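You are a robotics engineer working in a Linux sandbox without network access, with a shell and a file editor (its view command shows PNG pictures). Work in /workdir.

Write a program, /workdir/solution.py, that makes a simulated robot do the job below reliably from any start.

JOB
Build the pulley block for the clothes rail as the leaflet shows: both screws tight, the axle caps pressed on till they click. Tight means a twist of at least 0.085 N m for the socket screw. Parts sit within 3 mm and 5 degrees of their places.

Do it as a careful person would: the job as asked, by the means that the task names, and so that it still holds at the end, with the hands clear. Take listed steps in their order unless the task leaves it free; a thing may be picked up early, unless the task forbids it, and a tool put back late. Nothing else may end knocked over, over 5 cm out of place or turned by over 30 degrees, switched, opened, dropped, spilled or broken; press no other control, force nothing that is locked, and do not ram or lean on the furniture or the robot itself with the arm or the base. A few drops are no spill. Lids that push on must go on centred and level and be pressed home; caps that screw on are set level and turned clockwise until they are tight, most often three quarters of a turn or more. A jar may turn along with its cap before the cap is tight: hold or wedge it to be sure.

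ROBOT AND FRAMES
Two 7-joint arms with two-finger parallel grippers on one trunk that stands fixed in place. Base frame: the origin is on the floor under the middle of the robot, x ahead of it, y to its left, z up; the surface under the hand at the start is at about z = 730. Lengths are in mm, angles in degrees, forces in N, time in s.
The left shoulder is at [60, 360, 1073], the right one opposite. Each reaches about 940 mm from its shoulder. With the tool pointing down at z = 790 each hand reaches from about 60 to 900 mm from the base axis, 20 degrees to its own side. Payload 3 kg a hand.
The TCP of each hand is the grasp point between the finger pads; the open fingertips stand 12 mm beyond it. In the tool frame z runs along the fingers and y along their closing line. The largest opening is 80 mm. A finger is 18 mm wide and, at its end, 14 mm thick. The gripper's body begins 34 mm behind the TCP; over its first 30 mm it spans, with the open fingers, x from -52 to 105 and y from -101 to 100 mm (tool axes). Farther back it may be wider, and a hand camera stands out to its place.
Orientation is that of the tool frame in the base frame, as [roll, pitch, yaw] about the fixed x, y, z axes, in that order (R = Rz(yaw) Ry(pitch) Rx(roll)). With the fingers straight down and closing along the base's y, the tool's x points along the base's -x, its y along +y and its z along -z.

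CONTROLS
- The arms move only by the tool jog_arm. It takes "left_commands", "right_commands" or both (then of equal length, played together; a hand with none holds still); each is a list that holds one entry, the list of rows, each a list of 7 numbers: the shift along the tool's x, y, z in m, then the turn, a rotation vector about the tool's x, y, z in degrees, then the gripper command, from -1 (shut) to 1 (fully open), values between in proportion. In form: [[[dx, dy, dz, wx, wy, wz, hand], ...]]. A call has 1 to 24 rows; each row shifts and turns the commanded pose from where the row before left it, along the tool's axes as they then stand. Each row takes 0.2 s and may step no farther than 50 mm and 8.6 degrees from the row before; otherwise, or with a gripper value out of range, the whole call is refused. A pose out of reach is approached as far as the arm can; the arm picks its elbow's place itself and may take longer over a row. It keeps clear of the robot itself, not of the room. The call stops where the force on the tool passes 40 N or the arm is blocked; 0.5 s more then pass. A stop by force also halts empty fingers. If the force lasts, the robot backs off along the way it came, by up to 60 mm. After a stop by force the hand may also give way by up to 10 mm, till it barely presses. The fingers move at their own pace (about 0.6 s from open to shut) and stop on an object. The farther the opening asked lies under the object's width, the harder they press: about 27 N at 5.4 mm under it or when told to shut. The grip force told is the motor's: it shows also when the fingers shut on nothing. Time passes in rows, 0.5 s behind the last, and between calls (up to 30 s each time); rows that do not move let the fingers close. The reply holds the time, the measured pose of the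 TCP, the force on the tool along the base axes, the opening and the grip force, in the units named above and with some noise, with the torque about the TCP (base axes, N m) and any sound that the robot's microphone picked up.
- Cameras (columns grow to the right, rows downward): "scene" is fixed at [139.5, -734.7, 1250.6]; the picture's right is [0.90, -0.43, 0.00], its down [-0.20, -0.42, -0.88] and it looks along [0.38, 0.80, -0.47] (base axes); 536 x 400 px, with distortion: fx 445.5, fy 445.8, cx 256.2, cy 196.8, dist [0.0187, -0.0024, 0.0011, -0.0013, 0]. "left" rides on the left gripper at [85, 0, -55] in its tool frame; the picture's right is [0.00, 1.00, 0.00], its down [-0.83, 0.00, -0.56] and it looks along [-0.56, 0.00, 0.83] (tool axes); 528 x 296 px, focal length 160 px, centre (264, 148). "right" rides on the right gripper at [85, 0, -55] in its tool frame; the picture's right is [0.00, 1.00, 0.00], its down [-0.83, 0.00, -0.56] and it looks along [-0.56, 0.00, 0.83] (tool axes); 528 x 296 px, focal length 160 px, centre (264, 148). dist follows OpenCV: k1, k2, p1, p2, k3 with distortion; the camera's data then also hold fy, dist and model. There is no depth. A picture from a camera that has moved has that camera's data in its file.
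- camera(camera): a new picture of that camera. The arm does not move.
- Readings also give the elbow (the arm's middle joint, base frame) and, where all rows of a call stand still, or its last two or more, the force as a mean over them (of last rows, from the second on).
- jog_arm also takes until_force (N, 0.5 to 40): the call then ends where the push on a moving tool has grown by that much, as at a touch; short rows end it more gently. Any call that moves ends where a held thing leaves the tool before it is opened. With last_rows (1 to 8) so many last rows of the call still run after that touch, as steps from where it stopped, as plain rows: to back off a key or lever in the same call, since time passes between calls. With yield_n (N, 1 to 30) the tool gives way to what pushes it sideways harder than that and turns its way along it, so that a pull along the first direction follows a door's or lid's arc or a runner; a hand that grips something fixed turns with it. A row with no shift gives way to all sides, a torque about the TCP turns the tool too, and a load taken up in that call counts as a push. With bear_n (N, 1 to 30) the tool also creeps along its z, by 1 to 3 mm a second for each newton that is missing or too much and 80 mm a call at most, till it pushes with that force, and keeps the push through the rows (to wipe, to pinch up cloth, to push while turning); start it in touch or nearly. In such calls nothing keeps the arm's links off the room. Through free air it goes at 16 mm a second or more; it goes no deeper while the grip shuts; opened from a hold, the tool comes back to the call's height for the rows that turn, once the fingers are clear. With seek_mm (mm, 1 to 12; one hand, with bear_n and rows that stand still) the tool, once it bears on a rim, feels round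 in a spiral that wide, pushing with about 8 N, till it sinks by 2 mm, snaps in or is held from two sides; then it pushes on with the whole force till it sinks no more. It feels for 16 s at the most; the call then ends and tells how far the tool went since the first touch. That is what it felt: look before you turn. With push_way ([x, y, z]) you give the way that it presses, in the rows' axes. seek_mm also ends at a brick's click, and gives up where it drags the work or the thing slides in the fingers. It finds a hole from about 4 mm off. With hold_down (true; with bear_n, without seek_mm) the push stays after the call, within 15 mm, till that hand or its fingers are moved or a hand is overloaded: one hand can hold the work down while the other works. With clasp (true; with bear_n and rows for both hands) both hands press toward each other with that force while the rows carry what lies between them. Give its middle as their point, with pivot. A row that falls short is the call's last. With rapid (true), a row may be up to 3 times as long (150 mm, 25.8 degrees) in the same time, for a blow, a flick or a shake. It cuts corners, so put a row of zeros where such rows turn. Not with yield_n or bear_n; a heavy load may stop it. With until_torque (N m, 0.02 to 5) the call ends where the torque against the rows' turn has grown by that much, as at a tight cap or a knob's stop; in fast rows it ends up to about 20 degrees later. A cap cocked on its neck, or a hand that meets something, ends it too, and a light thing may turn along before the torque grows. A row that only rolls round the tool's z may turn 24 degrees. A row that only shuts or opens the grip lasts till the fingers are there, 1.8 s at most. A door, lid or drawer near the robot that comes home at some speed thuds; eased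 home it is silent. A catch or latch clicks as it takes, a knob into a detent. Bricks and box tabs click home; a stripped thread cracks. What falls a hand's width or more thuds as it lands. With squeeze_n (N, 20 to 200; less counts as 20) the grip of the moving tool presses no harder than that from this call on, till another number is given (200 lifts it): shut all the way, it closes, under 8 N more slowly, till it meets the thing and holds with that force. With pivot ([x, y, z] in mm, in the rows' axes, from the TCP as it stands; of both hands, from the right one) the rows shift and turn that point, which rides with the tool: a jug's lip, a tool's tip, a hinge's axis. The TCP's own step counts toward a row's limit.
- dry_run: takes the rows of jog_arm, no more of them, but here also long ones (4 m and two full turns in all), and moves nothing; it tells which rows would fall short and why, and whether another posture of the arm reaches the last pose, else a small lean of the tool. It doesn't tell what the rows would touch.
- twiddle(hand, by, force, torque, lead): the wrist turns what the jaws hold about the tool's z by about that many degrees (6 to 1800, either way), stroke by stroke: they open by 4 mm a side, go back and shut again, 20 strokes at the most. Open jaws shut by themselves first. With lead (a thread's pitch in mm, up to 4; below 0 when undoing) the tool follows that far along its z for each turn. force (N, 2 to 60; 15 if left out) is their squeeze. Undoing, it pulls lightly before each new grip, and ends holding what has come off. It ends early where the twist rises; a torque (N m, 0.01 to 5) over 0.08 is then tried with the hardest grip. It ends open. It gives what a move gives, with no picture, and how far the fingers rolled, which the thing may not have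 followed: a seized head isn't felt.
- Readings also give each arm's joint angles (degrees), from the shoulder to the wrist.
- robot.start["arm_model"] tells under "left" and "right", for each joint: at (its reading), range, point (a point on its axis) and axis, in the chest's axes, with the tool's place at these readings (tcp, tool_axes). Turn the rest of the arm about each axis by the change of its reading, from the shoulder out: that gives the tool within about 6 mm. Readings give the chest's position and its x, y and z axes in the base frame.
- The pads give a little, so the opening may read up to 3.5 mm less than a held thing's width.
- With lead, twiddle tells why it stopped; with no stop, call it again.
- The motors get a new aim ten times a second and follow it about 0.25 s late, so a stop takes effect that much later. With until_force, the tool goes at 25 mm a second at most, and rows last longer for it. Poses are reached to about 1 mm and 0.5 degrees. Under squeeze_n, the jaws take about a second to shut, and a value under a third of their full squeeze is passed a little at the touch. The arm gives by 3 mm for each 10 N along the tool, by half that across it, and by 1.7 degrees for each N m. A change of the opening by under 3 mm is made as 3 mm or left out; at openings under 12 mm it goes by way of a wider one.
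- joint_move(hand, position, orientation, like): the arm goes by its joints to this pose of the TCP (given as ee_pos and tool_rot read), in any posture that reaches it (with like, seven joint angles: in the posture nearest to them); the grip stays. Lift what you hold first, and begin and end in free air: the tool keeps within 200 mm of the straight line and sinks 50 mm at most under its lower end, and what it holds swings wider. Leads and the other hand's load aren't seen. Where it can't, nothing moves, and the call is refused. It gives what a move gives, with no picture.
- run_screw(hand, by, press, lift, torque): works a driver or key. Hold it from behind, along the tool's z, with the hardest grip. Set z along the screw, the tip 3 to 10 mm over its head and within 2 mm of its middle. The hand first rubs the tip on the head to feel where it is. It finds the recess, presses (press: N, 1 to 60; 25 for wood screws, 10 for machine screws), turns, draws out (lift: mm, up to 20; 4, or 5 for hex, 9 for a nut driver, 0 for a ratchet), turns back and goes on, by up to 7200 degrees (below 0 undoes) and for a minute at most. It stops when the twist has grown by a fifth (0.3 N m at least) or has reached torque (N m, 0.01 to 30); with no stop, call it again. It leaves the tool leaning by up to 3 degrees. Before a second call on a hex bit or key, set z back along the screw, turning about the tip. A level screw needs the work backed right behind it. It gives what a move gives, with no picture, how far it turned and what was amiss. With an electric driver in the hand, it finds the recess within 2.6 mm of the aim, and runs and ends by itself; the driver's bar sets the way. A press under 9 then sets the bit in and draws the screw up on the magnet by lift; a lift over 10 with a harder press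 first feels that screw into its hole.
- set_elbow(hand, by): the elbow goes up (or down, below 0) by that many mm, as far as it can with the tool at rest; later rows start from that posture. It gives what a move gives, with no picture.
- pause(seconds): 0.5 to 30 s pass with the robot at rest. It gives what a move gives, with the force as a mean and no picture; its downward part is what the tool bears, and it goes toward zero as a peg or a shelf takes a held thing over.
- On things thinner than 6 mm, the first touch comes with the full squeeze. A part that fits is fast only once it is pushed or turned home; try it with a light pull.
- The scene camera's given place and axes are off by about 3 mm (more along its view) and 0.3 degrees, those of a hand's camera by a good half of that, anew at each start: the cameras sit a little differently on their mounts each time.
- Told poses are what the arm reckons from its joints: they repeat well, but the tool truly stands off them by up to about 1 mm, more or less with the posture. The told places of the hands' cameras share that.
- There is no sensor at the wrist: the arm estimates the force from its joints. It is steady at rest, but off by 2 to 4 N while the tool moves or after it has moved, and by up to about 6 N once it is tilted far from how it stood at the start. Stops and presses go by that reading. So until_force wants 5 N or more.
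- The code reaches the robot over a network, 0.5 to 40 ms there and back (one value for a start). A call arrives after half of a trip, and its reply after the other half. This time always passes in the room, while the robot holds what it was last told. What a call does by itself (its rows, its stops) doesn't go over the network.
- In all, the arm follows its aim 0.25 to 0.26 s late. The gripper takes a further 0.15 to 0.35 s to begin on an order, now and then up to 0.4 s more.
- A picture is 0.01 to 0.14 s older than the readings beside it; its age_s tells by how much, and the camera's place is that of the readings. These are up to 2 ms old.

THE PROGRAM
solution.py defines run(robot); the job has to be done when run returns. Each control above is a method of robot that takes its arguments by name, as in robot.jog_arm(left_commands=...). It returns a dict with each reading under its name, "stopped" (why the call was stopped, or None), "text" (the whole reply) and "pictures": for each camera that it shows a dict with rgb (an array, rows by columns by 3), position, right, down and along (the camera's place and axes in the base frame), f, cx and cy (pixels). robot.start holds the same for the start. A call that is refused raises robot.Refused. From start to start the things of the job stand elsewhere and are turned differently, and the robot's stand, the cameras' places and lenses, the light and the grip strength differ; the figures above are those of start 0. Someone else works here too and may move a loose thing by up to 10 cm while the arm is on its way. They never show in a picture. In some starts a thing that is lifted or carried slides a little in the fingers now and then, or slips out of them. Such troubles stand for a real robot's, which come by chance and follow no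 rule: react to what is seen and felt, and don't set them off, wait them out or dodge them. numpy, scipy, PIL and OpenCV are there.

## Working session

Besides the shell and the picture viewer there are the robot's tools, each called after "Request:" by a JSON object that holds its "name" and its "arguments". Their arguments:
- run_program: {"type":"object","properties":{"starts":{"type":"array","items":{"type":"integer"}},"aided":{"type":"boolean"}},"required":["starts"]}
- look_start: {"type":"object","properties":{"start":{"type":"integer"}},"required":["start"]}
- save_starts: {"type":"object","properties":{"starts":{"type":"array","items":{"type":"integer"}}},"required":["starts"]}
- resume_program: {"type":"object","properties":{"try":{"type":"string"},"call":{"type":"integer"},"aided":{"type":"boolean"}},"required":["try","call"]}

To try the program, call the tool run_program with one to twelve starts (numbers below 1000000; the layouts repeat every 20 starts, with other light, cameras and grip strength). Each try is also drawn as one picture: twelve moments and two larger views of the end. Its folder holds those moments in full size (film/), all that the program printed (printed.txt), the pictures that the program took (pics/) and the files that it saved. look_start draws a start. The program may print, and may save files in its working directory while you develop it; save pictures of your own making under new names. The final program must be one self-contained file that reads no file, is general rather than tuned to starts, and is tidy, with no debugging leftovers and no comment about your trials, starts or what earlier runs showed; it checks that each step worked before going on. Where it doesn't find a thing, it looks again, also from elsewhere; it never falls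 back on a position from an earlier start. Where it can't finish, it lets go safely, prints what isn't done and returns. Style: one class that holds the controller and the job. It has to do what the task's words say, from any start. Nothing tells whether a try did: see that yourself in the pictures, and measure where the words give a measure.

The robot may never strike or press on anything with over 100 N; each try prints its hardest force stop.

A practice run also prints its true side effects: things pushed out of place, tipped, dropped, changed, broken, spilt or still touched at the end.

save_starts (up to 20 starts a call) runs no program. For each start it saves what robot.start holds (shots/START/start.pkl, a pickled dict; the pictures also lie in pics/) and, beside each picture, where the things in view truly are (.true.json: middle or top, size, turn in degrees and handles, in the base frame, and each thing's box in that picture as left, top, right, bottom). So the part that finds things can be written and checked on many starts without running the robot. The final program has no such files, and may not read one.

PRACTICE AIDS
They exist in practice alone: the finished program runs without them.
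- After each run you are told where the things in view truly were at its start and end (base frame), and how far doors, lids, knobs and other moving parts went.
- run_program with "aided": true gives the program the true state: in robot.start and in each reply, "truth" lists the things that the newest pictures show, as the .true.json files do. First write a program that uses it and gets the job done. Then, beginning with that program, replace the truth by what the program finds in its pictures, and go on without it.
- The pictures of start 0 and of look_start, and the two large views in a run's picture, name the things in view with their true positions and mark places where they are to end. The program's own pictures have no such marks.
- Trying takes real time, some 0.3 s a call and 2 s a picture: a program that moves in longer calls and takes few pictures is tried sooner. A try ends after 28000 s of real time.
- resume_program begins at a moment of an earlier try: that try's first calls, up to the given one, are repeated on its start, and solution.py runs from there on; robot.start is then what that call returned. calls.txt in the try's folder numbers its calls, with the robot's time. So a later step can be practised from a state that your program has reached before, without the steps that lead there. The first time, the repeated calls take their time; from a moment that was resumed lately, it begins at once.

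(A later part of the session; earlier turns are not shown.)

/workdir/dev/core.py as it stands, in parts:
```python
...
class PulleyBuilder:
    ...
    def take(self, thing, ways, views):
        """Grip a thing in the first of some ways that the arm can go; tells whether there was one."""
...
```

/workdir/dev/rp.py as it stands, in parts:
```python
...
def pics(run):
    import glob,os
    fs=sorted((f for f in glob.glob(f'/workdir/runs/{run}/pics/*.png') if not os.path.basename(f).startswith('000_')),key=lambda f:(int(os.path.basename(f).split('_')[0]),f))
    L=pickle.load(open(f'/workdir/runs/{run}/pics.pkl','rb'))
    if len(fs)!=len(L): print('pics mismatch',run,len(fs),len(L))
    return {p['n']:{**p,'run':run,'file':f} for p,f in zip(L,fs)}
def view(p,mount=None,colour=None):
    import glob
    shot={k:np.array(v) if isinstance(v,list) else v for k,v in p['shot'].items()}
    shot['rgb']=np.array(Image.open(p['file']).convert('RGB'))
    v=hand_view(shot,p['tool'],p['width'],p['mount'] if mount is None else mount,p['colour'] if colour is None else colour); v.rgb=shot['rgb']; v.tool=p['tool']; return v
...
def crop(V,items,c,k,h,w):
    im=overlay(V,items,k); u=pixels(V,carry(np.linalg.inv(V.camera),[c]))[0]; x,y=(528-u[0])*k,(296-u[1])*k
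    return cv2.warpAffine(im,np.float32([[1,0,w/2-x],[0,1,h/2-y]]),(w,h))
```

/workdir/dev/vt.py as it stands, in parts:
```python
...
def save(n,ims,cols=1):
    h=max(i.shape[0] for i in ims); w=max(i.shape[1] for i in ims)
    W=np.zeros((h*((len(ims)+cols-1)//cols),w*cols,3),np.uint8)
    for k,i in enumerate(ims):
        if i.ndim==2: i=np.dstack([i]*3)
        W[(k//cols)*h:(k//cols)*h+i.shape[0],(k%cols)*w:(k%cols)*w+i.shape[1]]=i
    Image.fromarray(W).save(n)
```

```bash
cd /workdir/dev
python3 - <<'E'
from rp import *
import vt
for r,n,name in (('019_start126',363,'hex screwdriver'),('019_start130',360,'hex screwdriver')):
    p=pics(r)[n]; t=[t for t in p['truth'] if t['name']==name][0]; pl=[pl for k,pl in p['things'] if k==name][0]
    print(t, np.degrees(np.arctan2(pl[1,2],pl[0,2])))
ims=[]
for r,ns,name in (('019_start120',(224,226),'socket screw'),('019_start121',(289,291),'socket screw'),('019_start125',(327,329),'socket screw'),('019_start129',(73,75),'axle'),('019_start128',(43,45),'axle')):
    P=pics(r)
    for n in ns:
        p=P[min(k for k in P if k>=n)]; V=view(p)
        t=max((t for t in p['truth'] if t['name']==name),key=lambda t:t['tilt']+(t['centre'][2]==773))
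        ims.append(crop(V,[],t['centre'],3,240,280))
vt.save('/tmp/a.png',ims,5)
E
```

```text
{'name': 'hex screwdriver', 'centre': [480.0, 60.0, 777.0], 'size': [28.0, 28.0, 138.0], 'yaw': -11.0, 'tilt': 111, 'foot_top_z': [735.0, 819.0]} -142.9712916697622
{'name': 'hex screwdriver', 'centre': [717.0, -230.0, 755.0], 'size': [28.0, 28.0, 138.0], 'yaw': 25.0, 'tilt': 90, 'foot_top_z': [737.0, 773.0]} 114.94861697508779
```

View /tmp/a.png

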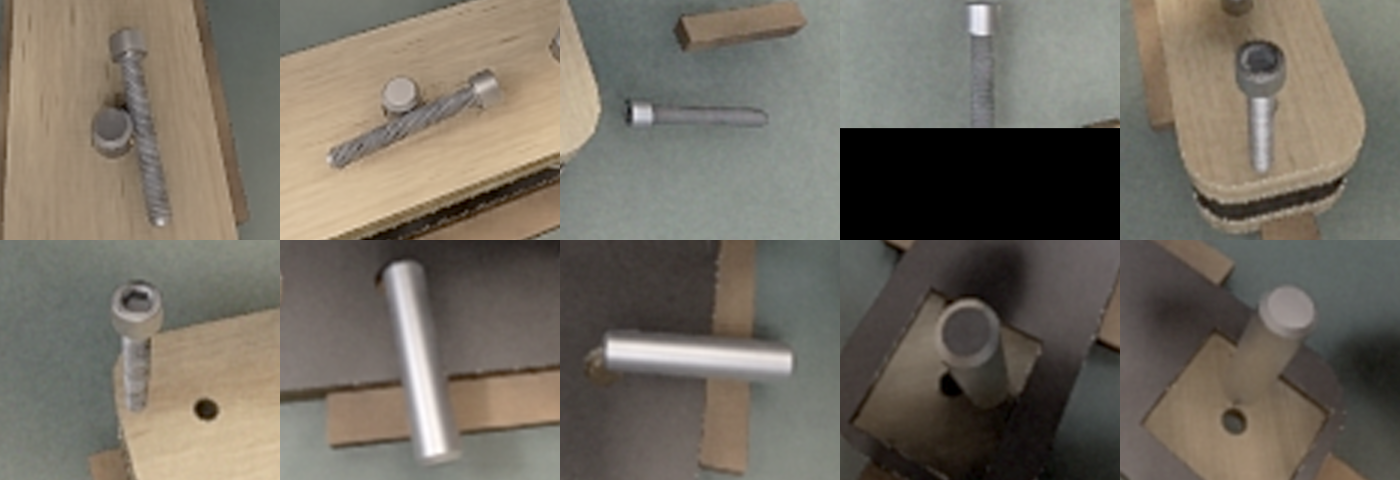

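```bash
cd /workdir; wc dev/*.py
```

```text
    29     85   1589 dev/base0.py
    48    173   2613 dev/base1.py
    12     59    605 dev/build.py
    79    274   4351 dev/collect.py
  1268   8219  68951 dev/core.py
   108    852   7227 dev/devlog.py
     4     14    259 dev/ed.py
    20     80   1362 dev/hand_ov.py
    12     69    711 dev/held.py
    16     94    824 dev/ins.py
     6     23    233 dev/ld.py
    84    450   6137 dev/mock.py
    10     40    487 dev/mont.py
   409   2749  21888 dev/p1.py
   314   2047  16452 dev/p1_old.py
   360   2307  18699 dev/p1_v1.py
   392   2589  20706 dev/p1_v2.py
   675   4074  36529 dev/p2.py
   562   3280  29477 dev/p2_v1.py
   627   3693  33403 dev/p2_v2.py
    36    292   2310 dev/p_bench.py
    69    404   2877 dev/p_hand.py
    71    700   5339 dev/p_shapes.py
    31    127   1947 dev/rp.py
    33    294   2833 dev/shapes.py
    33    294   2833 dev/shapes_old.py
     9     35    517 dev/t1.py
     8     37    579 dev/t_bench.py
     7     40    434 dev/t_bench2.py
    23     81   1397 dev/t_cal.py
    41    161   2283 dev/t_cal2.py
    16     49    756 dev/t_col.py
    41    160   2417 dev/t_col2.py
    44    177   2932 dev/t_det.py
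    19     63    895 dev/t_drv.py
    23    142   1641 dev/t_drv2.py
     8     35    387 dev/t_drv3.py
    13     66    777 dev/t_empty.py
    10     29    404 dev/t_held.py
    15     76   1196 dev/t_held2.py
    17     76   1099 dev/t_held3.py
    18     75   1145 dev/t_held4.py
    32    133   1941 dev/t_parts.py
    35    166   2038 dev/t_plan.py
    22     93   1589 dev/t_sight.py
    53    279   3269 dev/t_sup.py
    38    249   2329 dev/t_tip.py
    31     82   1839 dev/tv.py
    28     91   1576 dev/vt.py
    22    148   1300 dev/x_drill.py
    21    114   1005 dev/x_inhand.py
    14     85    651 dev/x_screw.py
    37    300   2297 dev/x_state.py
  5953  36324 329335 total
```

```bash
cd /workdir; cat dev/p2.py
```

```text
class PulleyBuilder:
    """Finds the parts with the hand cameras and puts the pulley block together, one hand at a time.

    A thing is a record of its body, its place (None while it is held or missing), the point where it was last
    known to be, its home in a rack and its goal in the block. A RuntimeError is a snag: the step is tried again.
    """

    ATTEMPTS = 10
    REACH = 780
    SURVEY = [(-130, 170, 950), (70, 200, 950), (-40, 340, 960)]
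    WIDER_SURVEY = [(-130, 40, 900), (-130, 400, 920), (40, 60, 920), (130, 420, 940)]

    def __init__(self, robot):
        self.robot = robot
        self.reading = robot.start
        self.hand = 'left'
        self.aim = {hand: self.tool(hand) for hand in SIDES}
        self.opening = {hand: 80 for hand in SIDES}
        self.mount = {hand: np.eye(4) for hand in SIDES}
        self.board_colour = {}
        self.frames = {}
        self.first_views = {}
        self.ground = np.full((1100, 1400), TABLE, np.float32)
        self.things = []
        self.guesses = []
        self.held = None
        self.snapped = False
        self.chance = np.random.default_rng(0)

    # The job

    def build(self):
        steps = [('find the bench and the parts', self.prepare)]
        steps += [(f'fit the {body.name}', self.fit, body, seat) for body, seat in STACK]
        steps += [('fit the upper cheek', self.cover)]
        for seat in SCREW_SEATS:
            steps += [('insert a screw', self.fit, SCREW, seat), ('run a screw in', self.run_in, seat)]
        steps += [('tighten a screw', self.tighten, seat) for seat in SCREW_SEATS]
        steps += [('put the screwdriver back', self.return_driver)]
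        for seat in CAP_SEATS:
            steps += [('set an axle cap on', self.fit, CAP, seat), ('press an axle cap home', self.press, seat)]
        while steps and self.persist(*steps[0]):
            steps.pop(0)
        self.persist('put down what the hand holds', self.let_go)
        self.persist('take the hands away', self.park)
        print('Not done: ' + '; '.join(step[0] for step in steps) if steps else 'The pulley block is built.')

    def persist(self, title, step, *arguments):
        """Try a step until it works; tells whether it did."""
        for self.attempt in range(self.ATTEMPTS):
            try:
                step(*arguments)
                return True
            except (RuntimeError, self.robot.Refused) as snag:
                print(f'Trying to {title}: {snag}')
        return False

    def prepare(self):
        self.use('right')
        self.find_bench()
        self.calibrate()
        self.use('left')
        self.calibrate()
        self.ground[:] = TABLE
        self.furnish(self.frames['left'])
        self.spot_loose_parts(self.first_views['right'] + self.first_views['left'])

    def fit(self, body, seat):
        """Bring a part of this kind to its seat in the block."""
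        self.let_go()
        spare = [thing for thing in self.things if thing.body is body and thing.goal in (None, seat)]
        thing = min(spare, key=lambda thing: (thing.goal is None, np.linalg.norm(thing.near - self.tool()[:3, 3])))
        thing.goal = seat
        if self.fetch(thing, seat):
            self.insert(self.held.target)
            self.check_seated(thing, seat)

    def cover(self):
        """Put the upper cheek on; after a snag, first make sure of the two parts that it rests on."""
        self.let_go()
        cheek = self.thing(UPPER_CHEEK)
        if self.attempt and cheek.place is not None and np.linalg.norm((cheek.near - self.frame()[:3, 3])[:2]) > 80:
            for body, seat in STACK[-2:]:
                self.fit(body, seat)
        self.fit(UPPER_CHEEK, COVER_SEAT)

    def fetch(self, thing, seat):
        """Take a thing so that it can go into a seat, first righting it where needed. False if it sits there already."""
        for _ in range(5):
            views = self.find(thing)
            if thing.seat == seat == thing.goal:
                return False
            if lean_of(thing.place) < 5 and self.take(thing, self.ways_into(thing, seat, 0 if thing.body.stands else 2.5), views):
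                return True
            if thing.level and not thing.body.stands and self.take(thing, self.ways_into(thing, thing.home, 8), views):
                self.insert(self.held.target)
            elif self.take(thing, self.ways_aside(thing), views):
                self.set_down(self.held.target)
            else:
                self.drag(thing)
        raise RuntimeError(f'the {thing.body.name} does not come to stand upright')

    def check_seated(self, thing, seat):
        place = self.frame() @ pose(seat)
        self.travel(raised(self.tool(), 25))
        fit = confirm([self.picture()], thing.body, place, self.terrain(thing))
        if fit.share < thing.body.clear or np.linalg.norm(fit.place[:3, 3] - place[:3, 3]) > thing.body.play:
            self.find(thing)
            if thing.seat != seat:
                raise RuntimeError(f'the {thing.body.name} is not in its seat')
        thing.place, thing.seat = place, seat

    def run_in(self, seat):
        """Turn a screw in with the fingertips, in strokes of two thirds of a turn, and feel that its head is down."""
        head = carry(self.frame(), [*seat[:2], TIGHT_HEAD])
        start = tool_pose(head + [0, 0, 8], easy_yaw(self.hand, head) + 120)
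        self.travel(start, 20)
        self.descend(start)
        turn = np.array([0, 0, 24 / 360, 0, 0, 24])
        stroke = [[0] * 7] + [[*turn, 0]] * 10 + [[0] * 6 + [20]] + [[*-turn, 20]] * 10
        for _ in range(10):
            if self.jog(stroke):
                raise RuntimeError('the hand was stopped in a stroke')
        self.move(raised(start, 11))
        self.set_fingers(0)
        self.move(start, stride=2, until_force=6)
        if self.tool()[2, 3] > head[2] + FINGERTIP + 1.5:
            raise RuntimeError('the head is not down yet')

    def tighten(self, seat):
        """Set the driver into a screw and turn till the twist is well over what is asked."""
        driver = self.thing(DRIVER)
        if not self.held:
            self.fetch(driver, driver.home)
        head = carry(self.frame(), [*seat[:2], TIGHT_HEAD])
        heading = (tool_pose(head, easy_yaw(self.hand, head) + 70) @ self.held.hold)[:2, 0]
        target = pose(head - DRIVER_TIP, np.degrees(np.arctan2(*heading[::-1])))
        on_cheek = nudged(target, [*self.frame()[:2, 0] * 14, -6, 0, 0, 0])
        self.travel(on_cheek @ np.linalg.inv(self.held.hold))
        self.note_slide(self.lower(on_cheek, 6, stride=1.2))
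        target = self.sight(target, 20, slack=1 if self.attempt else 2.5)
        hold = self.held.hold
        start, stroke = nudged(target, hop(self.attempt)) @ np.linalg.inv(hold), hold @ pose(yaw=-12) @ np.linalg.inv(hold)
        self.move(raised(start, 8))
        self.move(raised(start @ stroke, 8), rest=3)
        idle, width, twists = self.read('moment')[2], self.read('width'), [0]
        self.settle(start @ stroke)
        self.move(raised(start @ stroke, -5), stride=1, until_force=6)
        for count in range(16):
            self.move(self.tool() @ stroke, rest=3, bear_n=8)
            twists.append(self.read('moment')[2] - idle)
            depth = head[2] - carry(self.tool() @ hold, DRIVER_TIP)[2]
            if depth > 1.5 and (np.mean(twists[-2:]) > 0.28 or self.read('width') > width + 0.7):
                self.move(self.tool() @ hold @ pose(yaw=6) @ np.linalg.inv(hold), rest=1)
                return
            if depth > 5.5 or (count > 6 and depth < 1.5):
                raise RuntimeError('the driver missed the socket')
        raise RuntimeError('the screw is not tight yet')

    def return_driver(self):
        driver = self.thing(DRIVER)
        driver.goal = driver.home
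        if self.held or self.fetch(driver, driver.home):
            self.insert(self.held.origin)
            self.check_seated(driver, driver.home)

    def press(self, seat):
        """Press a cap home with the shut fingers, slowly, till it clicks."""
        top = carry(self.frame(), seat) + [0, 0, 6.5]
        touch = tool_pose(top + [0, 0, FINGERTIP], tool_angles(self.hand, self.tool())[0])
        self.travel(touch, 0)
        self.settle(touch)
        self.move(raised(touch, 2), stride=3, until_force=6)
        self.move(raised(touch, -12), stride=0.7, until_force=32 if self.attempt else 26)
        if not self.snapped and (self.attempt == 0 or self.tool()[2, 3] > touch[2, 3] - 0.5):
            raise RuntimeError('the cap did not click')
        self.snapped = False

    def let_go(self):
        """Put what the hand holds on a free spot, or back where it stood."""
        if self.held:
            if self.held.thing.home is not None and lean_of(self.held.origin) < 5 and self.attempt < 3:
                self.insert(self.held.origin)
            else:
                self.set_down(self.ways_down(self.held)[0].target)

    # Handling

    def take(self, thing, ways, views):
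        """Grip a thing in the first of some ways that the arm can go; tells whether there was one."""
        way = next((way for way in ways[:12] if self.can_go([way.tool, way.target @ np.linalg.inv(way.hold)])), None)
        if way is None:
            return False
        body, terrain = thing.body, self.terrain(thing)
        self.travel(way.tool, way.opening)
        view = self.picture()
        last = confirm([view], body, thing.place, terrain)
        if last.share < min(0.3, 0.6 * thing.share) or np.linalg.norm(last.place[:3, 3] - thing.place[:3, 3]) > 3:
            raise RuntimeError(f'the {body.name} is no longer where it was')
        if thing.seat and not body.stands:
            shift = carry(self.frame(), thing.seat) - thing.place[:3, 3]
        else:
            shift = (confirm(views + [view], body, thing.place, terrain, span=1).place - thing.place)[:3, 3] * [1, 1, 0]
        tool = nudged(way.tool, [*shift, 0, 0, 0])
        self.descend(tool)
        self.set_fingers(0)
        width = self.read('width')
        if width < 3 or (lean_of(thing.place) < 5 and way.width == body.width and not -4 < width - body.width < 1.5):
            self.set_fingers(way.opening)
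            raise RuntimeError(f'the fingers closed to {width:.0f} mm on the {body.name}')
        miss = np.linalg.inv(self.tool()) @ tool
        hold = pose(miss[:3, 3] * [1, 0, 1], pitch=np.degrees(miss[0, 2])) @ way.hold
        self.held = Record(thing=thing, hold=hold, width=width, opening=way.opening, target=way.target, origin=tool @ way.hold)
        thing.place = thing.seat = None
        return True

    def sight(self, target, height=0, slack=np.inf):
        """Look at the held thing above a target: corrects its hold, and gives the target as the cheek under it lies."""
        held, host = self.held, self.thing(UPPER_CHEEK if self.thing(UPPER_CHEEK).seat == COVER_SEAT else LOWER_CHEEK)
        self.travel(raised(target, height) @ np.linalg.inv(held.hold))
        view, place = self.picture(), self.frame() @ pose(host.seat)
        if held.thing.body.tip:
            held.hold = fit_tip(view, held.thing.body, self.tool(), held.hold, slack)
        else:
            held.hold = fit_held(view, held.thing.body, self.tool(), held.hold)
        if held.thing.body is UPPER_CHEEK or np.linalg.norm((target - place)[:2, 3]) > 80:
            return target
        hide_body(view.clear, view, held.thing.body, self.tool() @ held.hold, 1)
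        fit = settle_on_edges([view], host.body, place, [1, 1, 0, 0, 0, 1.5], self.terrain(host))
        return fit.place @ np.linalg.inv(place) @ target if fit.share > 0.3 else target

    def insert(self, target):
        """Put the held thing into a seat and let go of it."""
        body = self.held.thing.body
        if not (self.push_in(self.sight(target)) if body.stands else self.feed(target)):
            raise RuntimeError(f'the {body.name} does not go into its seat')
        self.release()

    def push_in(self, target):
        """Push the held thing down, feeling for the way in where it lands on a rim; tells whether it went in."""
        if self.lower(target, 6) < 1.8 or self.lower(target, 9) < 1.8:
            return True
        self.jog([[0] * 7] * 3, bear_n=10, seek_mm=3, push_way=(-self.tool()[2, :3]).tolist())
        return self.lower(nudged(target, offset(target, self.tool() @ self.held.hold) * [1, 1, 0, 0, 0, 0]), 9) < 1.8

    def feed(self, target):
        """Peck a rod gently into its hole, as a steady push would tilt it in the fingers; tells whether it went in."""
        depth = -clearance(self.terrain(), self.held.thing.body.rims, target)
        entered = max(depth - 6, depth / 3)
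        for count, slack in (4, np.inf), (9, 1), (20, 1):
            mouth = self.sight(target, depth + 20, slack)
            self.move(raised(mouth, depth + 9) @ np.linalg.inv(self.held.hold))
            place, gap = self.peck(mouth, count, entered)
            if gap < entered:
                return gap < depth / 3 or self.peck(place, 12, depth / 3)[1] < depth / 3
            self.note_slide(gap - depth)
        return False

    def peck(self, target, count, enough):
        """Try the held rod at and round a pose till it sinks to some height above it; gives the last pose and the least height."""
        axes, gaps = pose(yaw=tool_angles(self.hand, self.tool())[0]), []
        for index in range(count):
            self.move(raised(self.tool(), 2.5 * (index > 0)))
            place = nudged(target, [*carry(axes, hop(index)[:3] * [1.3, 0.8, 0]), 0, 0, 0])
            gaps.append(self.lower(place, 5 + self.attempt % 3, stride=1))
            if gaps[-1] < enough:
                break
        return place, min(gaps)

    def note_slide(self, gap):
        """Correct the hold of a rod that stands on something while it should still be a gap above it."""
        if gap > 1.5:
            self.held.hold = np.linalg.inv(self.tool()) @ raised(self.tool() @ self.held.hold, -gap - 0.5)

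    def lower(self, target, force, stride=3):
        """Let the held thing down toward a pose till it meets something; gives the height that is left."""
        tool = target @ np.linalg.inv(self.held.hold)
        self.settle(tool)
        self.move(raised(tool, -2), stride=stride, until_force=force)
        return self.tool()[2, 3] - tool[2, 3]

    def drag(self, thing):
        """Draw a thing that the fingers cannot get round toward open ground, with the fingertips pressed on it."""
        start, step = self.way_to_drag(thing)
        self.travel(start, 0)
        self.settle(start)
        self.move(raised(start, -3), stride=1.5, until_force=6)
        if abs(self.tool()[2, 3] - start[2, 3]) > 2.5:
            raise RuntimeError(f'the fingertips missed the {thing.body.name}')
        start = raised(self.tool(), -1.5)
        self.jog(self.rows_through([start, nudged(start, step)], 3), until_force=15)
        thing.near = thing.near + 0.8 * (self.tool() - start)[:3, 3]
< truncated lines 293-405 >
... body, terrain = thing.body, self.terrain(thing)
        rims, near, points = carry(thing.place, body.rims), widened(terrain, 2), hand_points(0, 0)
        top = rims[rims[:, 2] > rims[:, 2].max() - 1].mean(0)
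        room = room_on(np.maximum(terrain, BOARD) == BOARD)
        steps = [np.r_[carry(pose(yaw=yaw), (length, 0, 0)), 0, 0, 0] for yaw in range(0, 360, 15) for length in (25, 45)]
        steps.sort(key=lambda step: -np.minimum(heights_at(room, rims + step[:3]), 40).mean())
        sunk, parts = min(0, clearance(terrain, body.rims, thing.place)), np.linspace(0, 1, 6)
        yaws = easy_yaw(self.hand, top) + np.arange(-135, 136, 15)
        for step in steps:
            if all(clearance(terrain, body.rims, nudged(thing.place, step * part)) > sunk - 1.5 for part in parts[2:]):
                for x, y, yaw in itertools.product((0, 7, -7), (0, 11, -11), sorted(yaws, key=lambda yaw: abs(yaw - yaws[9]))):
                    start = tool_pose(top, yaw) @ pose((x, y, -FINGERTIP))
                    if all(clearance(near, points, nudged(start, step * part)) > 1.5 for part in parts):
                        return start, step
        raise RuntimeError(f'the hand finds no room at the {body.name}')

    # Seeing

    def frame(self):
        return self.frames[self.hand]

    def thing(self, body):
        return next(thing for thing in self.things if thing.body is body)

    def terrain(self, without=None):
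        terrain = self.ground.copy()
        for thing in self.things:
            if thing is not without and thing.place is not None:
                stamp(terrain, thing.body, thing.place)
        return terrain

    def picture(self):
        shot = self.robot.camera(camera=self.hand)['pictures'][self.hand]
        return hand_view(shot, self.tool(), self.read('width'), self.mount[self.hand], self.board_colour.get(self.hand))

    def find_bench(self):
        for point in (500, -40, 1030), (600, -200, 1060), (600, 60, 1060), (380, -100, 1000):
            self.travel(tool_pose(point))
            frame = match_bench(self.picture())
            if frame is not None:
                self.frames = {hand: frame for hand in SIDES}
                self.furnish(frame)
                return
        raise RuntimeError('the two cheeks are not to be seen')

    def furnish(self, frame):
        """Enter the fixtures and all the things that the job begins with."""
        stamp(self.ground, FIXTURES, frame)
        self.things = [Record(body=body, home=home, goal=None, seat=home, place=frame @ pose(home), near=carry(frame, home))
                       for body, home in CHEEKS + RACKED]
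        self.things += [Record(body=body, home=None, goal=None, seat=None, place=None, near=carry(frame, (-100, 0, BOARD)))
                        for body in LOOSE]

    def survey(self, stations):
        views = []
        for x, y, z in stations:
            self.travel(tool_pose(carry(self.frame(), (x, y * SIDES[self.hand], z))))
            views.append(self.picture())
        return views

    def search(self, wider):
        """Pictures of the table by both hands: the first ones anew, with stress on what has changed, or from wider round."""
        views = []
        for hand in sorted(SIDES, key=lambda hand: hand != self.hand):
            self.use(hand)
            if wider:
                views += self.survey(self.WIDER_SURVEY)
                continue
            for earlier in self.first_views[hand]:
                self.travel(earlier.tool)
                views.append(self.picture())
                favour_news(views[-1], earlier)
        return views

    def calibrate(self):
        """Learn how the camera sits on the hand and where this arm finds the bench; keeps the pictures of the table."""
        side, frame = SIDES[self.hand], self.frame()
        views = self.survey(self.SURVEY[::-1])
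        for yaw, x in (70 * side, 49), (0, 85), (-90 * side, 49):
            self.travel(tool_pose(carry(frame, (x, 0, 830)), yaw))
            views.append(self.picture())
        self.mount[self.hand], frame = fit_mount(views, frame)
        board = carry(frame, grid(280, 10) * [0.5, 1, 1] + [0, 0, BOARD])
        self.board_colour[self.hand] = colour_of(views[:3], board)
        for view in views:
            view.camera = view.told @ self.mount[self.hand]
            view.colours = colour_maps(view, self.board_colour[self.hand])
        if edge_support(views[3:], UPPER_CHEEK, frame @ pose(CHEEKS[1][1]))[0] < 0.2:
            raise RuntimeError('the pictures of the cheeks do not agree')
        self.frames[self.hand], self.first_views[self.hand] = frame, views[:3]

    def candidates(self, views, thing, count, least):
        """Fits of a thing to what the pictures show on the table beside the other things, the best first."""
        body, terrain, fits = thing.body, self.terrain(thing), []
        known = [other for other in self.things if other is not thing and other.place is not None]
        xs, ys = np.meshgrid(np.arange(-228, 260, 3.0), np.arange(-540, 541, 3.0), indexing='ij')
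        area = carry(self.frame(), np.stack([xs, ys, 0 * xs], -1))
        area[..., 2] = cv2.erode(heights_at(terrain, area), np.ones((13, 13))) + 8
        for peak in colour_peaks(views, body, area, known, count):
            fit = recognise(best_views(views, peak)[:2], body, peak, terrain, 8)
            if fit.share > least and all(np.linalg.norm(fit.middle - other.near) > 12 for other in known):
                fits.append(fit)
        fits.sort(key=lambda fit: -fit.merit)
        return [fit for index, fit in enumerate(fits) if all(np.linalg.norm(fit.middle - other.middle) > 12 for other in fits[:index])]

    def spot_loose_parts(self, views):
        for body in {body.name: body for body in LOOSE}.values():
            alike = [thing for thing in self.things if thing.body is body]
            for thing, fit in zip(alike, self.candidates(views, alike[0], len(alike) + 3, 0.35)):
                thing.place, thing.near = fit.place, fit.middle

    def find(self, thing):
        """Look closely at a thing where it was last; failing that, search the table for it. Gives the close pictures."""
        thing.seat = None
        fits = [self.inspect(thing, thing.near)]
        for scope, tries, least in ('near', 1, 0.3), ('table', 4, 0.15), ('wider', 4, 0.15):
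            if not fits[-1].certain:
                views = fits[0].views if scope == 'near' else self.search(scope == 'wider')
                for lead in self.candidates(views, thing, 6, least)[:tries]:
                    if not fits[-1].certain:
                        fits.append(self.inspect(thing, lead.middle))
        fit = fits[-1]
        if not fit.certain:
            fit = max(fits, key=lambda fit: fit.share - 0.1 * sum(np.linalg.norm(fit.middle - guess) < 15 for guess in self.guesses))
            fit = self.inspect(thing, fit.middle)
            self.guesses.append(fit.middle)
        if fit.share < 0.25:
            raise RuntimeError(f'the {thing.body.name} is not to be found')
        thing.place, thing.near, thing.seat, thing.level, thing.share = fit.place, fit.middle, fit.seat, fit.level, fit.share
        return fit.views

    def inspect(self, thing, point):
        """Look at a point from two sides; gives the best fit of a thing there, with the pictures."""
        body, goal = thing.body, carry(self.frame(), thing.goal or thing.home)
        self.use(min(SIDES, key=lambda hand: reach_to(hand, point) - 40 * (hand == self.hand)
                     + 1000 * (reach_to(hand, goal) > self.REACH - 10) + 2000 * (reach_to(hand, point) > self.REACH - 10)))
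        views, terrain, fits = self.look_round(thing, point), self.terrain(thing), []
        for seat, play in (thing.goal, body.play), (thing.home, 3.5):
            if seat and np.linalg.norm((carry(self.frame(), seat) - point)[:2]) < 30:
                fits.append(confirm(views, body, self.frame() @ pose(seat), terrain))
                if np.linalg.norm(fits[-1].place[:3, 3] - carry(self.frame(), seat)) < play:
                    fits[-1].seat = seat
                    fits[-1].merit += 1
        if not any(fit.seat and fit.share > body.clear + 0.08 for fit in fits):
            fits.append(recognise(views, body, point, terrain, 10))
        fit = max(fits, key=lambda fit: fit.merit)
        fit.views, fit.certain = views, fit.share > (body.clear if fit.seat else 0.42) and fit.merit > 1.4
        return fit

    def look_round(self, thing, point):
        terrain, stations, views = self.terrain(thing), [], []
        roomy, points = self.airway(), hand_points(0, self.opening[self.hand])
        for yaw in easy_yaw(self.hand, point) + np.arange(-135, 136, 15):
            tool = tool_pose(point + [0, 0, 30 + min(thing.body.radius, 60)], yaw) @ pose((-35, 0, 0))
            tool = raised(tool, max(0, -clearance(roomy, points, tool)))
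            ray = np.linspace(point, carry(tool, CAMERA_IN_HAND), 60)[8:]
            hidden = (heights_at(terrain, ray) > ray[:, 2] + 5).any()
            stations.append((yaw, tool, tool[2, 3] + 200 * hidden + self.strain(tool)))
        now = tool_angles(self.hand, self.tool())[0]
        pairs = [pair for pair in itertools.permutations(stations, 2) if 70 < abs(pair[0][0] - pair[1][0]) < 95]
        for _, tool, _ in min(pairs, key=lambda pair: pair[0][2] + pair[1][2] + 0.05 * abs(pair[0][0] - now)):
            self.travel(tool)
            views.append(self.picture())
        return views

    # Moving

    def read(self, name, hand=None):
        return self.reading[f'{hand or self.hand}_{name}']

    def tool(self, hand=None):
        return pose(self.read('ee_pos', hand), *self.read('tool_rot', hand)[::-1])

    def use(self, hand):
        if hand != self.hand:
            self.park()
            self.hand = hand

    def park(self):
        self.travel(tool_pose((330, 450 * SIDES[self.hand], 1000)))

    def airway(self):
        """The heights over which the hand and its load travel."""
        return np.maximum(widened(self.terrain(), 12), BOARD + 22) + 10

    def course(self, start, end, spacing):
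        """Poses on the straight way between two poses, spacing mm or a quarter as many degrees apart."""
        ends = np.array([[*tool[:3, 3], *tool_angles(self.hand, tool)] for tool in (start, end)])
        change = ends[1] - ends[0]
        count = int(max(np.linalg.norm(change[:3]), 4.1 * np.linalg.norm(change[3:])) / spacing) + 1
        return [tool_pose(values[:3], *values[3:]) for values in np.linspace(*ends, count + 1)]

    def travel(self, target, opening=None):
        """Go to a pose, or to the lowest clear point above it, passing just over what stands in the way."""
        opening = self.opening[self.hand] if opening is None else opening
        airway, points = self.airway(), hand_points(0, max(opening, self.read('width')))
        if self.held:
            points = np.vstack([points, carry(self.held.hold, self.held.thing.body.rims)])
        path = [raised(tool, max(0, -clearance(airway, points, tool))) for tool in self.course(self.tool(), target, 12 if self.held else 16)]
        target = path[-1]
        heights = maximum_filter1d([tool[2, 3] for tool in path], 5)
        heights = np.minimum(np.maximum.accumulate(heights), np.maximum.accumulate(heights[::-1])[::-1])
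        path = [raised(tool, height - tool[2, 3]) for tool, height in zip(path, heights)]
        for _ in range(2):
            if self.tool()[2, 3] < heights[0] - 4:
                self.move(path[0])
        self.opening[self.hand] = opening
        stopped = self.jog(self.rows_through(path[2:-1:2] + [path[-1], target], 45) + [[0] * 6 + [opening]])
        if stopped or np.linalg.norm(self.tool()[:3, 3] - target[:3, 3]) > 15:
            raise RuntimeError(f'the {self.hand} hand did not get through')

    def settle(self, tool):
        """Bring the hand exactly above a pose."""
        for _ in range(2):
            above = raised(tool, self.aim[self.hand][2, 3] - tool[2, 3])
            if np.linalg.norm(offset(self.aim[self.hand], above)) > 0.5:
                self.move(above)

    def move(self, target, stride=30, rest=0, **options):
        return self.jog(self.rows_through([target], stride) + [[0] * 6 + [self.opening[self.hand]]] * rest, **options)

    def set_fingers(self, opening):
        self.opening[self.hand] = opening
        self.jog([[0] * 6 + [opening]] * 2)

    def rows_through(self, path, stride, swing=8):
        """Rows of a shift (mm), a turn (degrees) and an opening (mm) that lead from here through some poses."""
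        rows = []
        for start, end in zip([self.aim[self.hand]] + path, path):
            step = np.linalg.inv(start) @ end
            turn = Rotation.from_matrix(step[:3, :3]).as_rotvec(degrees=True)
            count = int(max(np.linalg.norm(step[:3, 3]) / stride, np.linalg.norm(turn) / swing)) + 1
            for index in range(count):
                shift = Rotation.from_rotvec(-turn * index / count, degrees=True).apply(step[:3, 3])
                rows.append([*shift / count, *turn / count, self.opening[self.hand]])
        return rows

    def commands(self, rows):
        scaled = np.array(rows) / [1000, 1000, 1000, 1, 1, 1, 40] - [0, 0, 0, 0, 0, 0, 1]
        return {f'{self.hand}_commands': [scaled.tolist()]}

    def can_go(self, poses):
        path = [tool for start, end in zip([self.tool()] + poses, poses) for tool in self.course(start, end, 300)[1:]]
        return 'every row is in reach' in self.robot.dry_run(**self.commands(self.rows_through(path, 1000, 180)))['text']

    def follow_aim(self, rows, exact):
        """Keep track of the commanded pose. The arm scatters about it, so a reading only draws it part of the way."""
        aim = self.aim[self.hand]
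        for row in rows:
            aim = aim @ nudged(np.eye(4), row[:6])
        miss = offset(aim, self.tool())
        self.aim[self.hand] = nudged(aim, miss * (0.3 if exact and np.linalg.norm(miss) < 1.8 else 1))

    def jog(self, rows, **options):
        """Play rows; tells whether something stopped them."""
        for first in range(0, len(rows), 24):
            self.reading = self.robot.jog_arm(**self.commands(rows[first:first + 24]), **options)
            self.follow_aim(rows[first:first + 24], exact=not self.reading['stopped'] and 'bear_n' not in options)
            self.snapped |= 'heard' in self.reading['text'] and 'snap' in self.reading['text']
            if self.held and self.read('width') < 3:
                held, self.held = self.held, None
                held.thing.near = carry(self.tool() @ held.hold, held.thing.body.middle)
                held.thing.near[2] = heights_at(self.terrain(), held.thing.near) + 8
                raise RuntimeError(f'the {held.thing.body.name} slipped from the fingers')
            if self.reading['stopped']:
                return True
        return False


def run(robot):
    PulleyBuilder(robot).build()
```

```bash
cd /workdir; sed -n 290,408p dev/p2.py
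```

```text
        start = raised(self.tool(), -1.5)
        self.jog(self.rows_through([start, nudged(start, step)], 3), until_force=15)
        thing.near = thing.near + 0.8 * (self.tool() - start)[:3, 3]

    def set_down(self, target):
        tool = target @ np.linalg.inv(self.held.hold)
        self.travel(tool)
        self.move(tool, stride=3, until_force=6)
        self.release()

    def release(self):
        held, self.held = self.held, None
        held.thing.place = self.tool() @ held.hold
        held.thing.near = carry(held.thing.place, held.thing.body.middle)
        self.set_fingers(min(80, held.width + 10))

    def descend(self, tool):
        self.settle(tool)
        for force in 7, 11:
            self.move(tool, stride=4, until_force=force)
            if self.tool()[2, 3] < tool[2, 3] + 1.5:
                return
        raise RuntimeError('the hand met something on its way down')

    # Planning

    def strain(self, tool):
        """How awkward a pose is for the arm; infinite where it is out of range."""
        yaw, pitch, roll = tool_angles(self.hand, tool)
        turn = abs(yaw - easy_yaw(self.hand, tool[:3, 3]))
        if turn > 145 or abs(roll) > 20 or not -40 < pitch < 72 or reach_to(self.hand, tool[:3, 3]) > self.REACH:
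            return np.inf
        return 0.03 * turn + 0.2 * max(0, turn - 110) + 0.5 * abs(pitch) + abs(roll) + self.attempt * 3 * self.chance.random()

    def surroundings(self, thing, place):
        """What stands round a thing at a place, widened by the room that the hand needs and that it likes."""
        terrain = self.terrain(thing)
        cover = np.zeros_like(terrain)
        stamp(cover, thing.body, place)
        terrain[cover > 0] = TABLE
        return widened(terrain, 3), widened(terrain, 9)

    def grips(self, thing):
        """The ways to grip a thing where it lies, the best first."""
        body, found = thing.body, []
        near, roomy = self.surroundings(thing, thing.place)
        upright = lean_of(thing.place) < 45
        ends = [thing.place] + [thing.place @ pose(pitch=180)] * (body.two_ended and not upright)
        height = body.grip if upright else 0 if body.stands else body.solids[:, 6].max() - 6
        spare = 2.5 + 0.8 * (body.solids[:, 6].max() - height) * upright
        spins = body.spins if upright or not body.round else range(0, 360, 15)
        for place, spin, tilt in itertools.product(ends, spins, range(-180, 180, 5)):
            tool = place @ tool_pose((0, 0, height), spin, tilt)
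            if tool[2, 2] > -0.5 or self.strain(tool) == np.inf:
                continue
            slant = np.clip(tool_angles(self.hand, tool)[1] / 20, -1, 1)
            across = carry(np.linalg.inv(tool) @ place, body.rims)[:, 1]
            tool = tool @ pose((4.5 * slant, (across.min() + across.max()) / 2, -5 - 2.5 * abs(slant)))
            width = body.width if body.round else round(np.ptp(across))
            opening = min(80, np.ptp(across) + 14)
            points = hand_points(width, opening)
            rise = max(0, 1 - clearance(near, points, tool))
            tool = raised(tool, rise)
            hold = np.linalg.inv(tool) @ place
            if rise <= spare and distance(body, carry(np.linalg.inv(hold), GRIPPER)).min() > 1:
                cost = self.strain(tool) + 3 * rise + 20 * (clearance(roomy, points, tool) < 0)
                found.append(Record(cost=cost, thing=thing, tool=tool, hold=hold, width=width, opening=opening))
        return sorted(found, key=lambda grip: grip.cost)

    def ways_into(self, thing, seat, slack):
        """The ways to bring a thing straight into a seat, or to within a slack above it, the best first."""
        near, roomy = self.surroundings(thing, self.frame() @ pose(seat))
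        ways = []
        for grip in self.grips(thing)[:40]:
            points = hand_points(grip.width, grip.width + 10)
            for turn in thing.body.turns:
                target = self.frame() @ pose(seat, turn)
                tool = target @ np.linalg.inv(grip.hold)
                cost = self.strain(tool)
                rise = np.inf if cost == np.inf else max(0, 0.5 - clearance(near, points, tool))
                if rise <= slack:
                    swing = abs(tool_angles(self.hand, tool)[0] - tool_angles(self.hand, grip.tool)[0])
                    cost += grip.cost + 0.03 * swing + rise + 20 * (clearance(roomy, points, raised(tool, rise)) < 0)
                    ways.append(Record(**{**vars(grip), 'cost': cost, 'target': raised(target, rise)}))
        return sorted(ways, key=lambda way: way.cost)

    def ways_aside(self, thing):
        """The ways to move a thing to a free spot and to turn it toward how it should stand, the best first."""
        grips = self.grips(thing)
        wanted = 0 if thing.body.stands else 88
        grips.sort(key=lambda grip: 0.2 * grip.cost + min(abs(lean_of(tool_pose((0, 0, 0), 0, pitch) @ grip.hold) - wanted)
                                                          for pitch in range(-30, 51, 5)))
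        return sorted((way for grip in grips[:6] for way in self.ways_down(grip)[:3]), key=lambda way: way.cost)

    def ways_down(self, grip):
        """The ways to set a thing down on a free spot of the board in a given grip, the best first."""
        body, terrain, ways = grip.thing.body, self.terrain(grip.thing), []
        room = room_on(terrain == BOARD)
        spots = carry(self.frame(), grid(280, 20))
        spots = spots[[max(reach_to(hand, spot) for hand in SIDES) < self.REACH and spot[0] > 330 for spot in spots]]
        costs = np.linalg.norm(spots - grip.thing.near, axis=1) - 20 * np.minimum(heights_at(room, spots), body.radius + 45)
        spot, near = spots[np.argmin(costs)], widened(terrain, 6)
        points = hand_points(grip.width, grip.width + 10)
        for turn, pitch in itertools.product(range(-135, 136, 15), range(-35, 56, 5)):
            tool = tool_pose(spot, easy_yaw(self.hand, spot) + turn, pitch)
            tool[:2, 3] += spot[:2] - carry(tool @ grip.hold, body.middle)[:2]
            tool = raised(tool, -clearance(terrain, body.rims, tool @ grip.hold))
            drop = max(0, 0.5 - clearance(near, points, tool))
            target = raised(tool, drop) @ grip.hold
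            cost = abs(lean_of(target) - (0 if body.stands else 88)) + 1.5 * drop + 0.05 * abs(abs(turn) - 90) + 0.1 * self.strain(tool)
            ways.append(Record(**{**vars(grip), 'cost': cost + 0.2 * getattr(grip, 'cost', 0), 'target': target}))
        return sorted(ways, key=lambda way: way.cost)

    def way_to_drag(self, thing):
        """A pose of the shut fingers on a thing's top and the step that brings the thing into the most room."""
        body, terrain = thing.body, self.terrain(thing)
        rims, near, points = carry(thing.place, body.rims), widened(terrain, 2), hand_points(0, 0)
        top = rims[rims[:, 2] > rims[:, 2].max() - 1].mean(0)
        room = room_on(np.maximum(terrain, BOARD) == BOARD)
```

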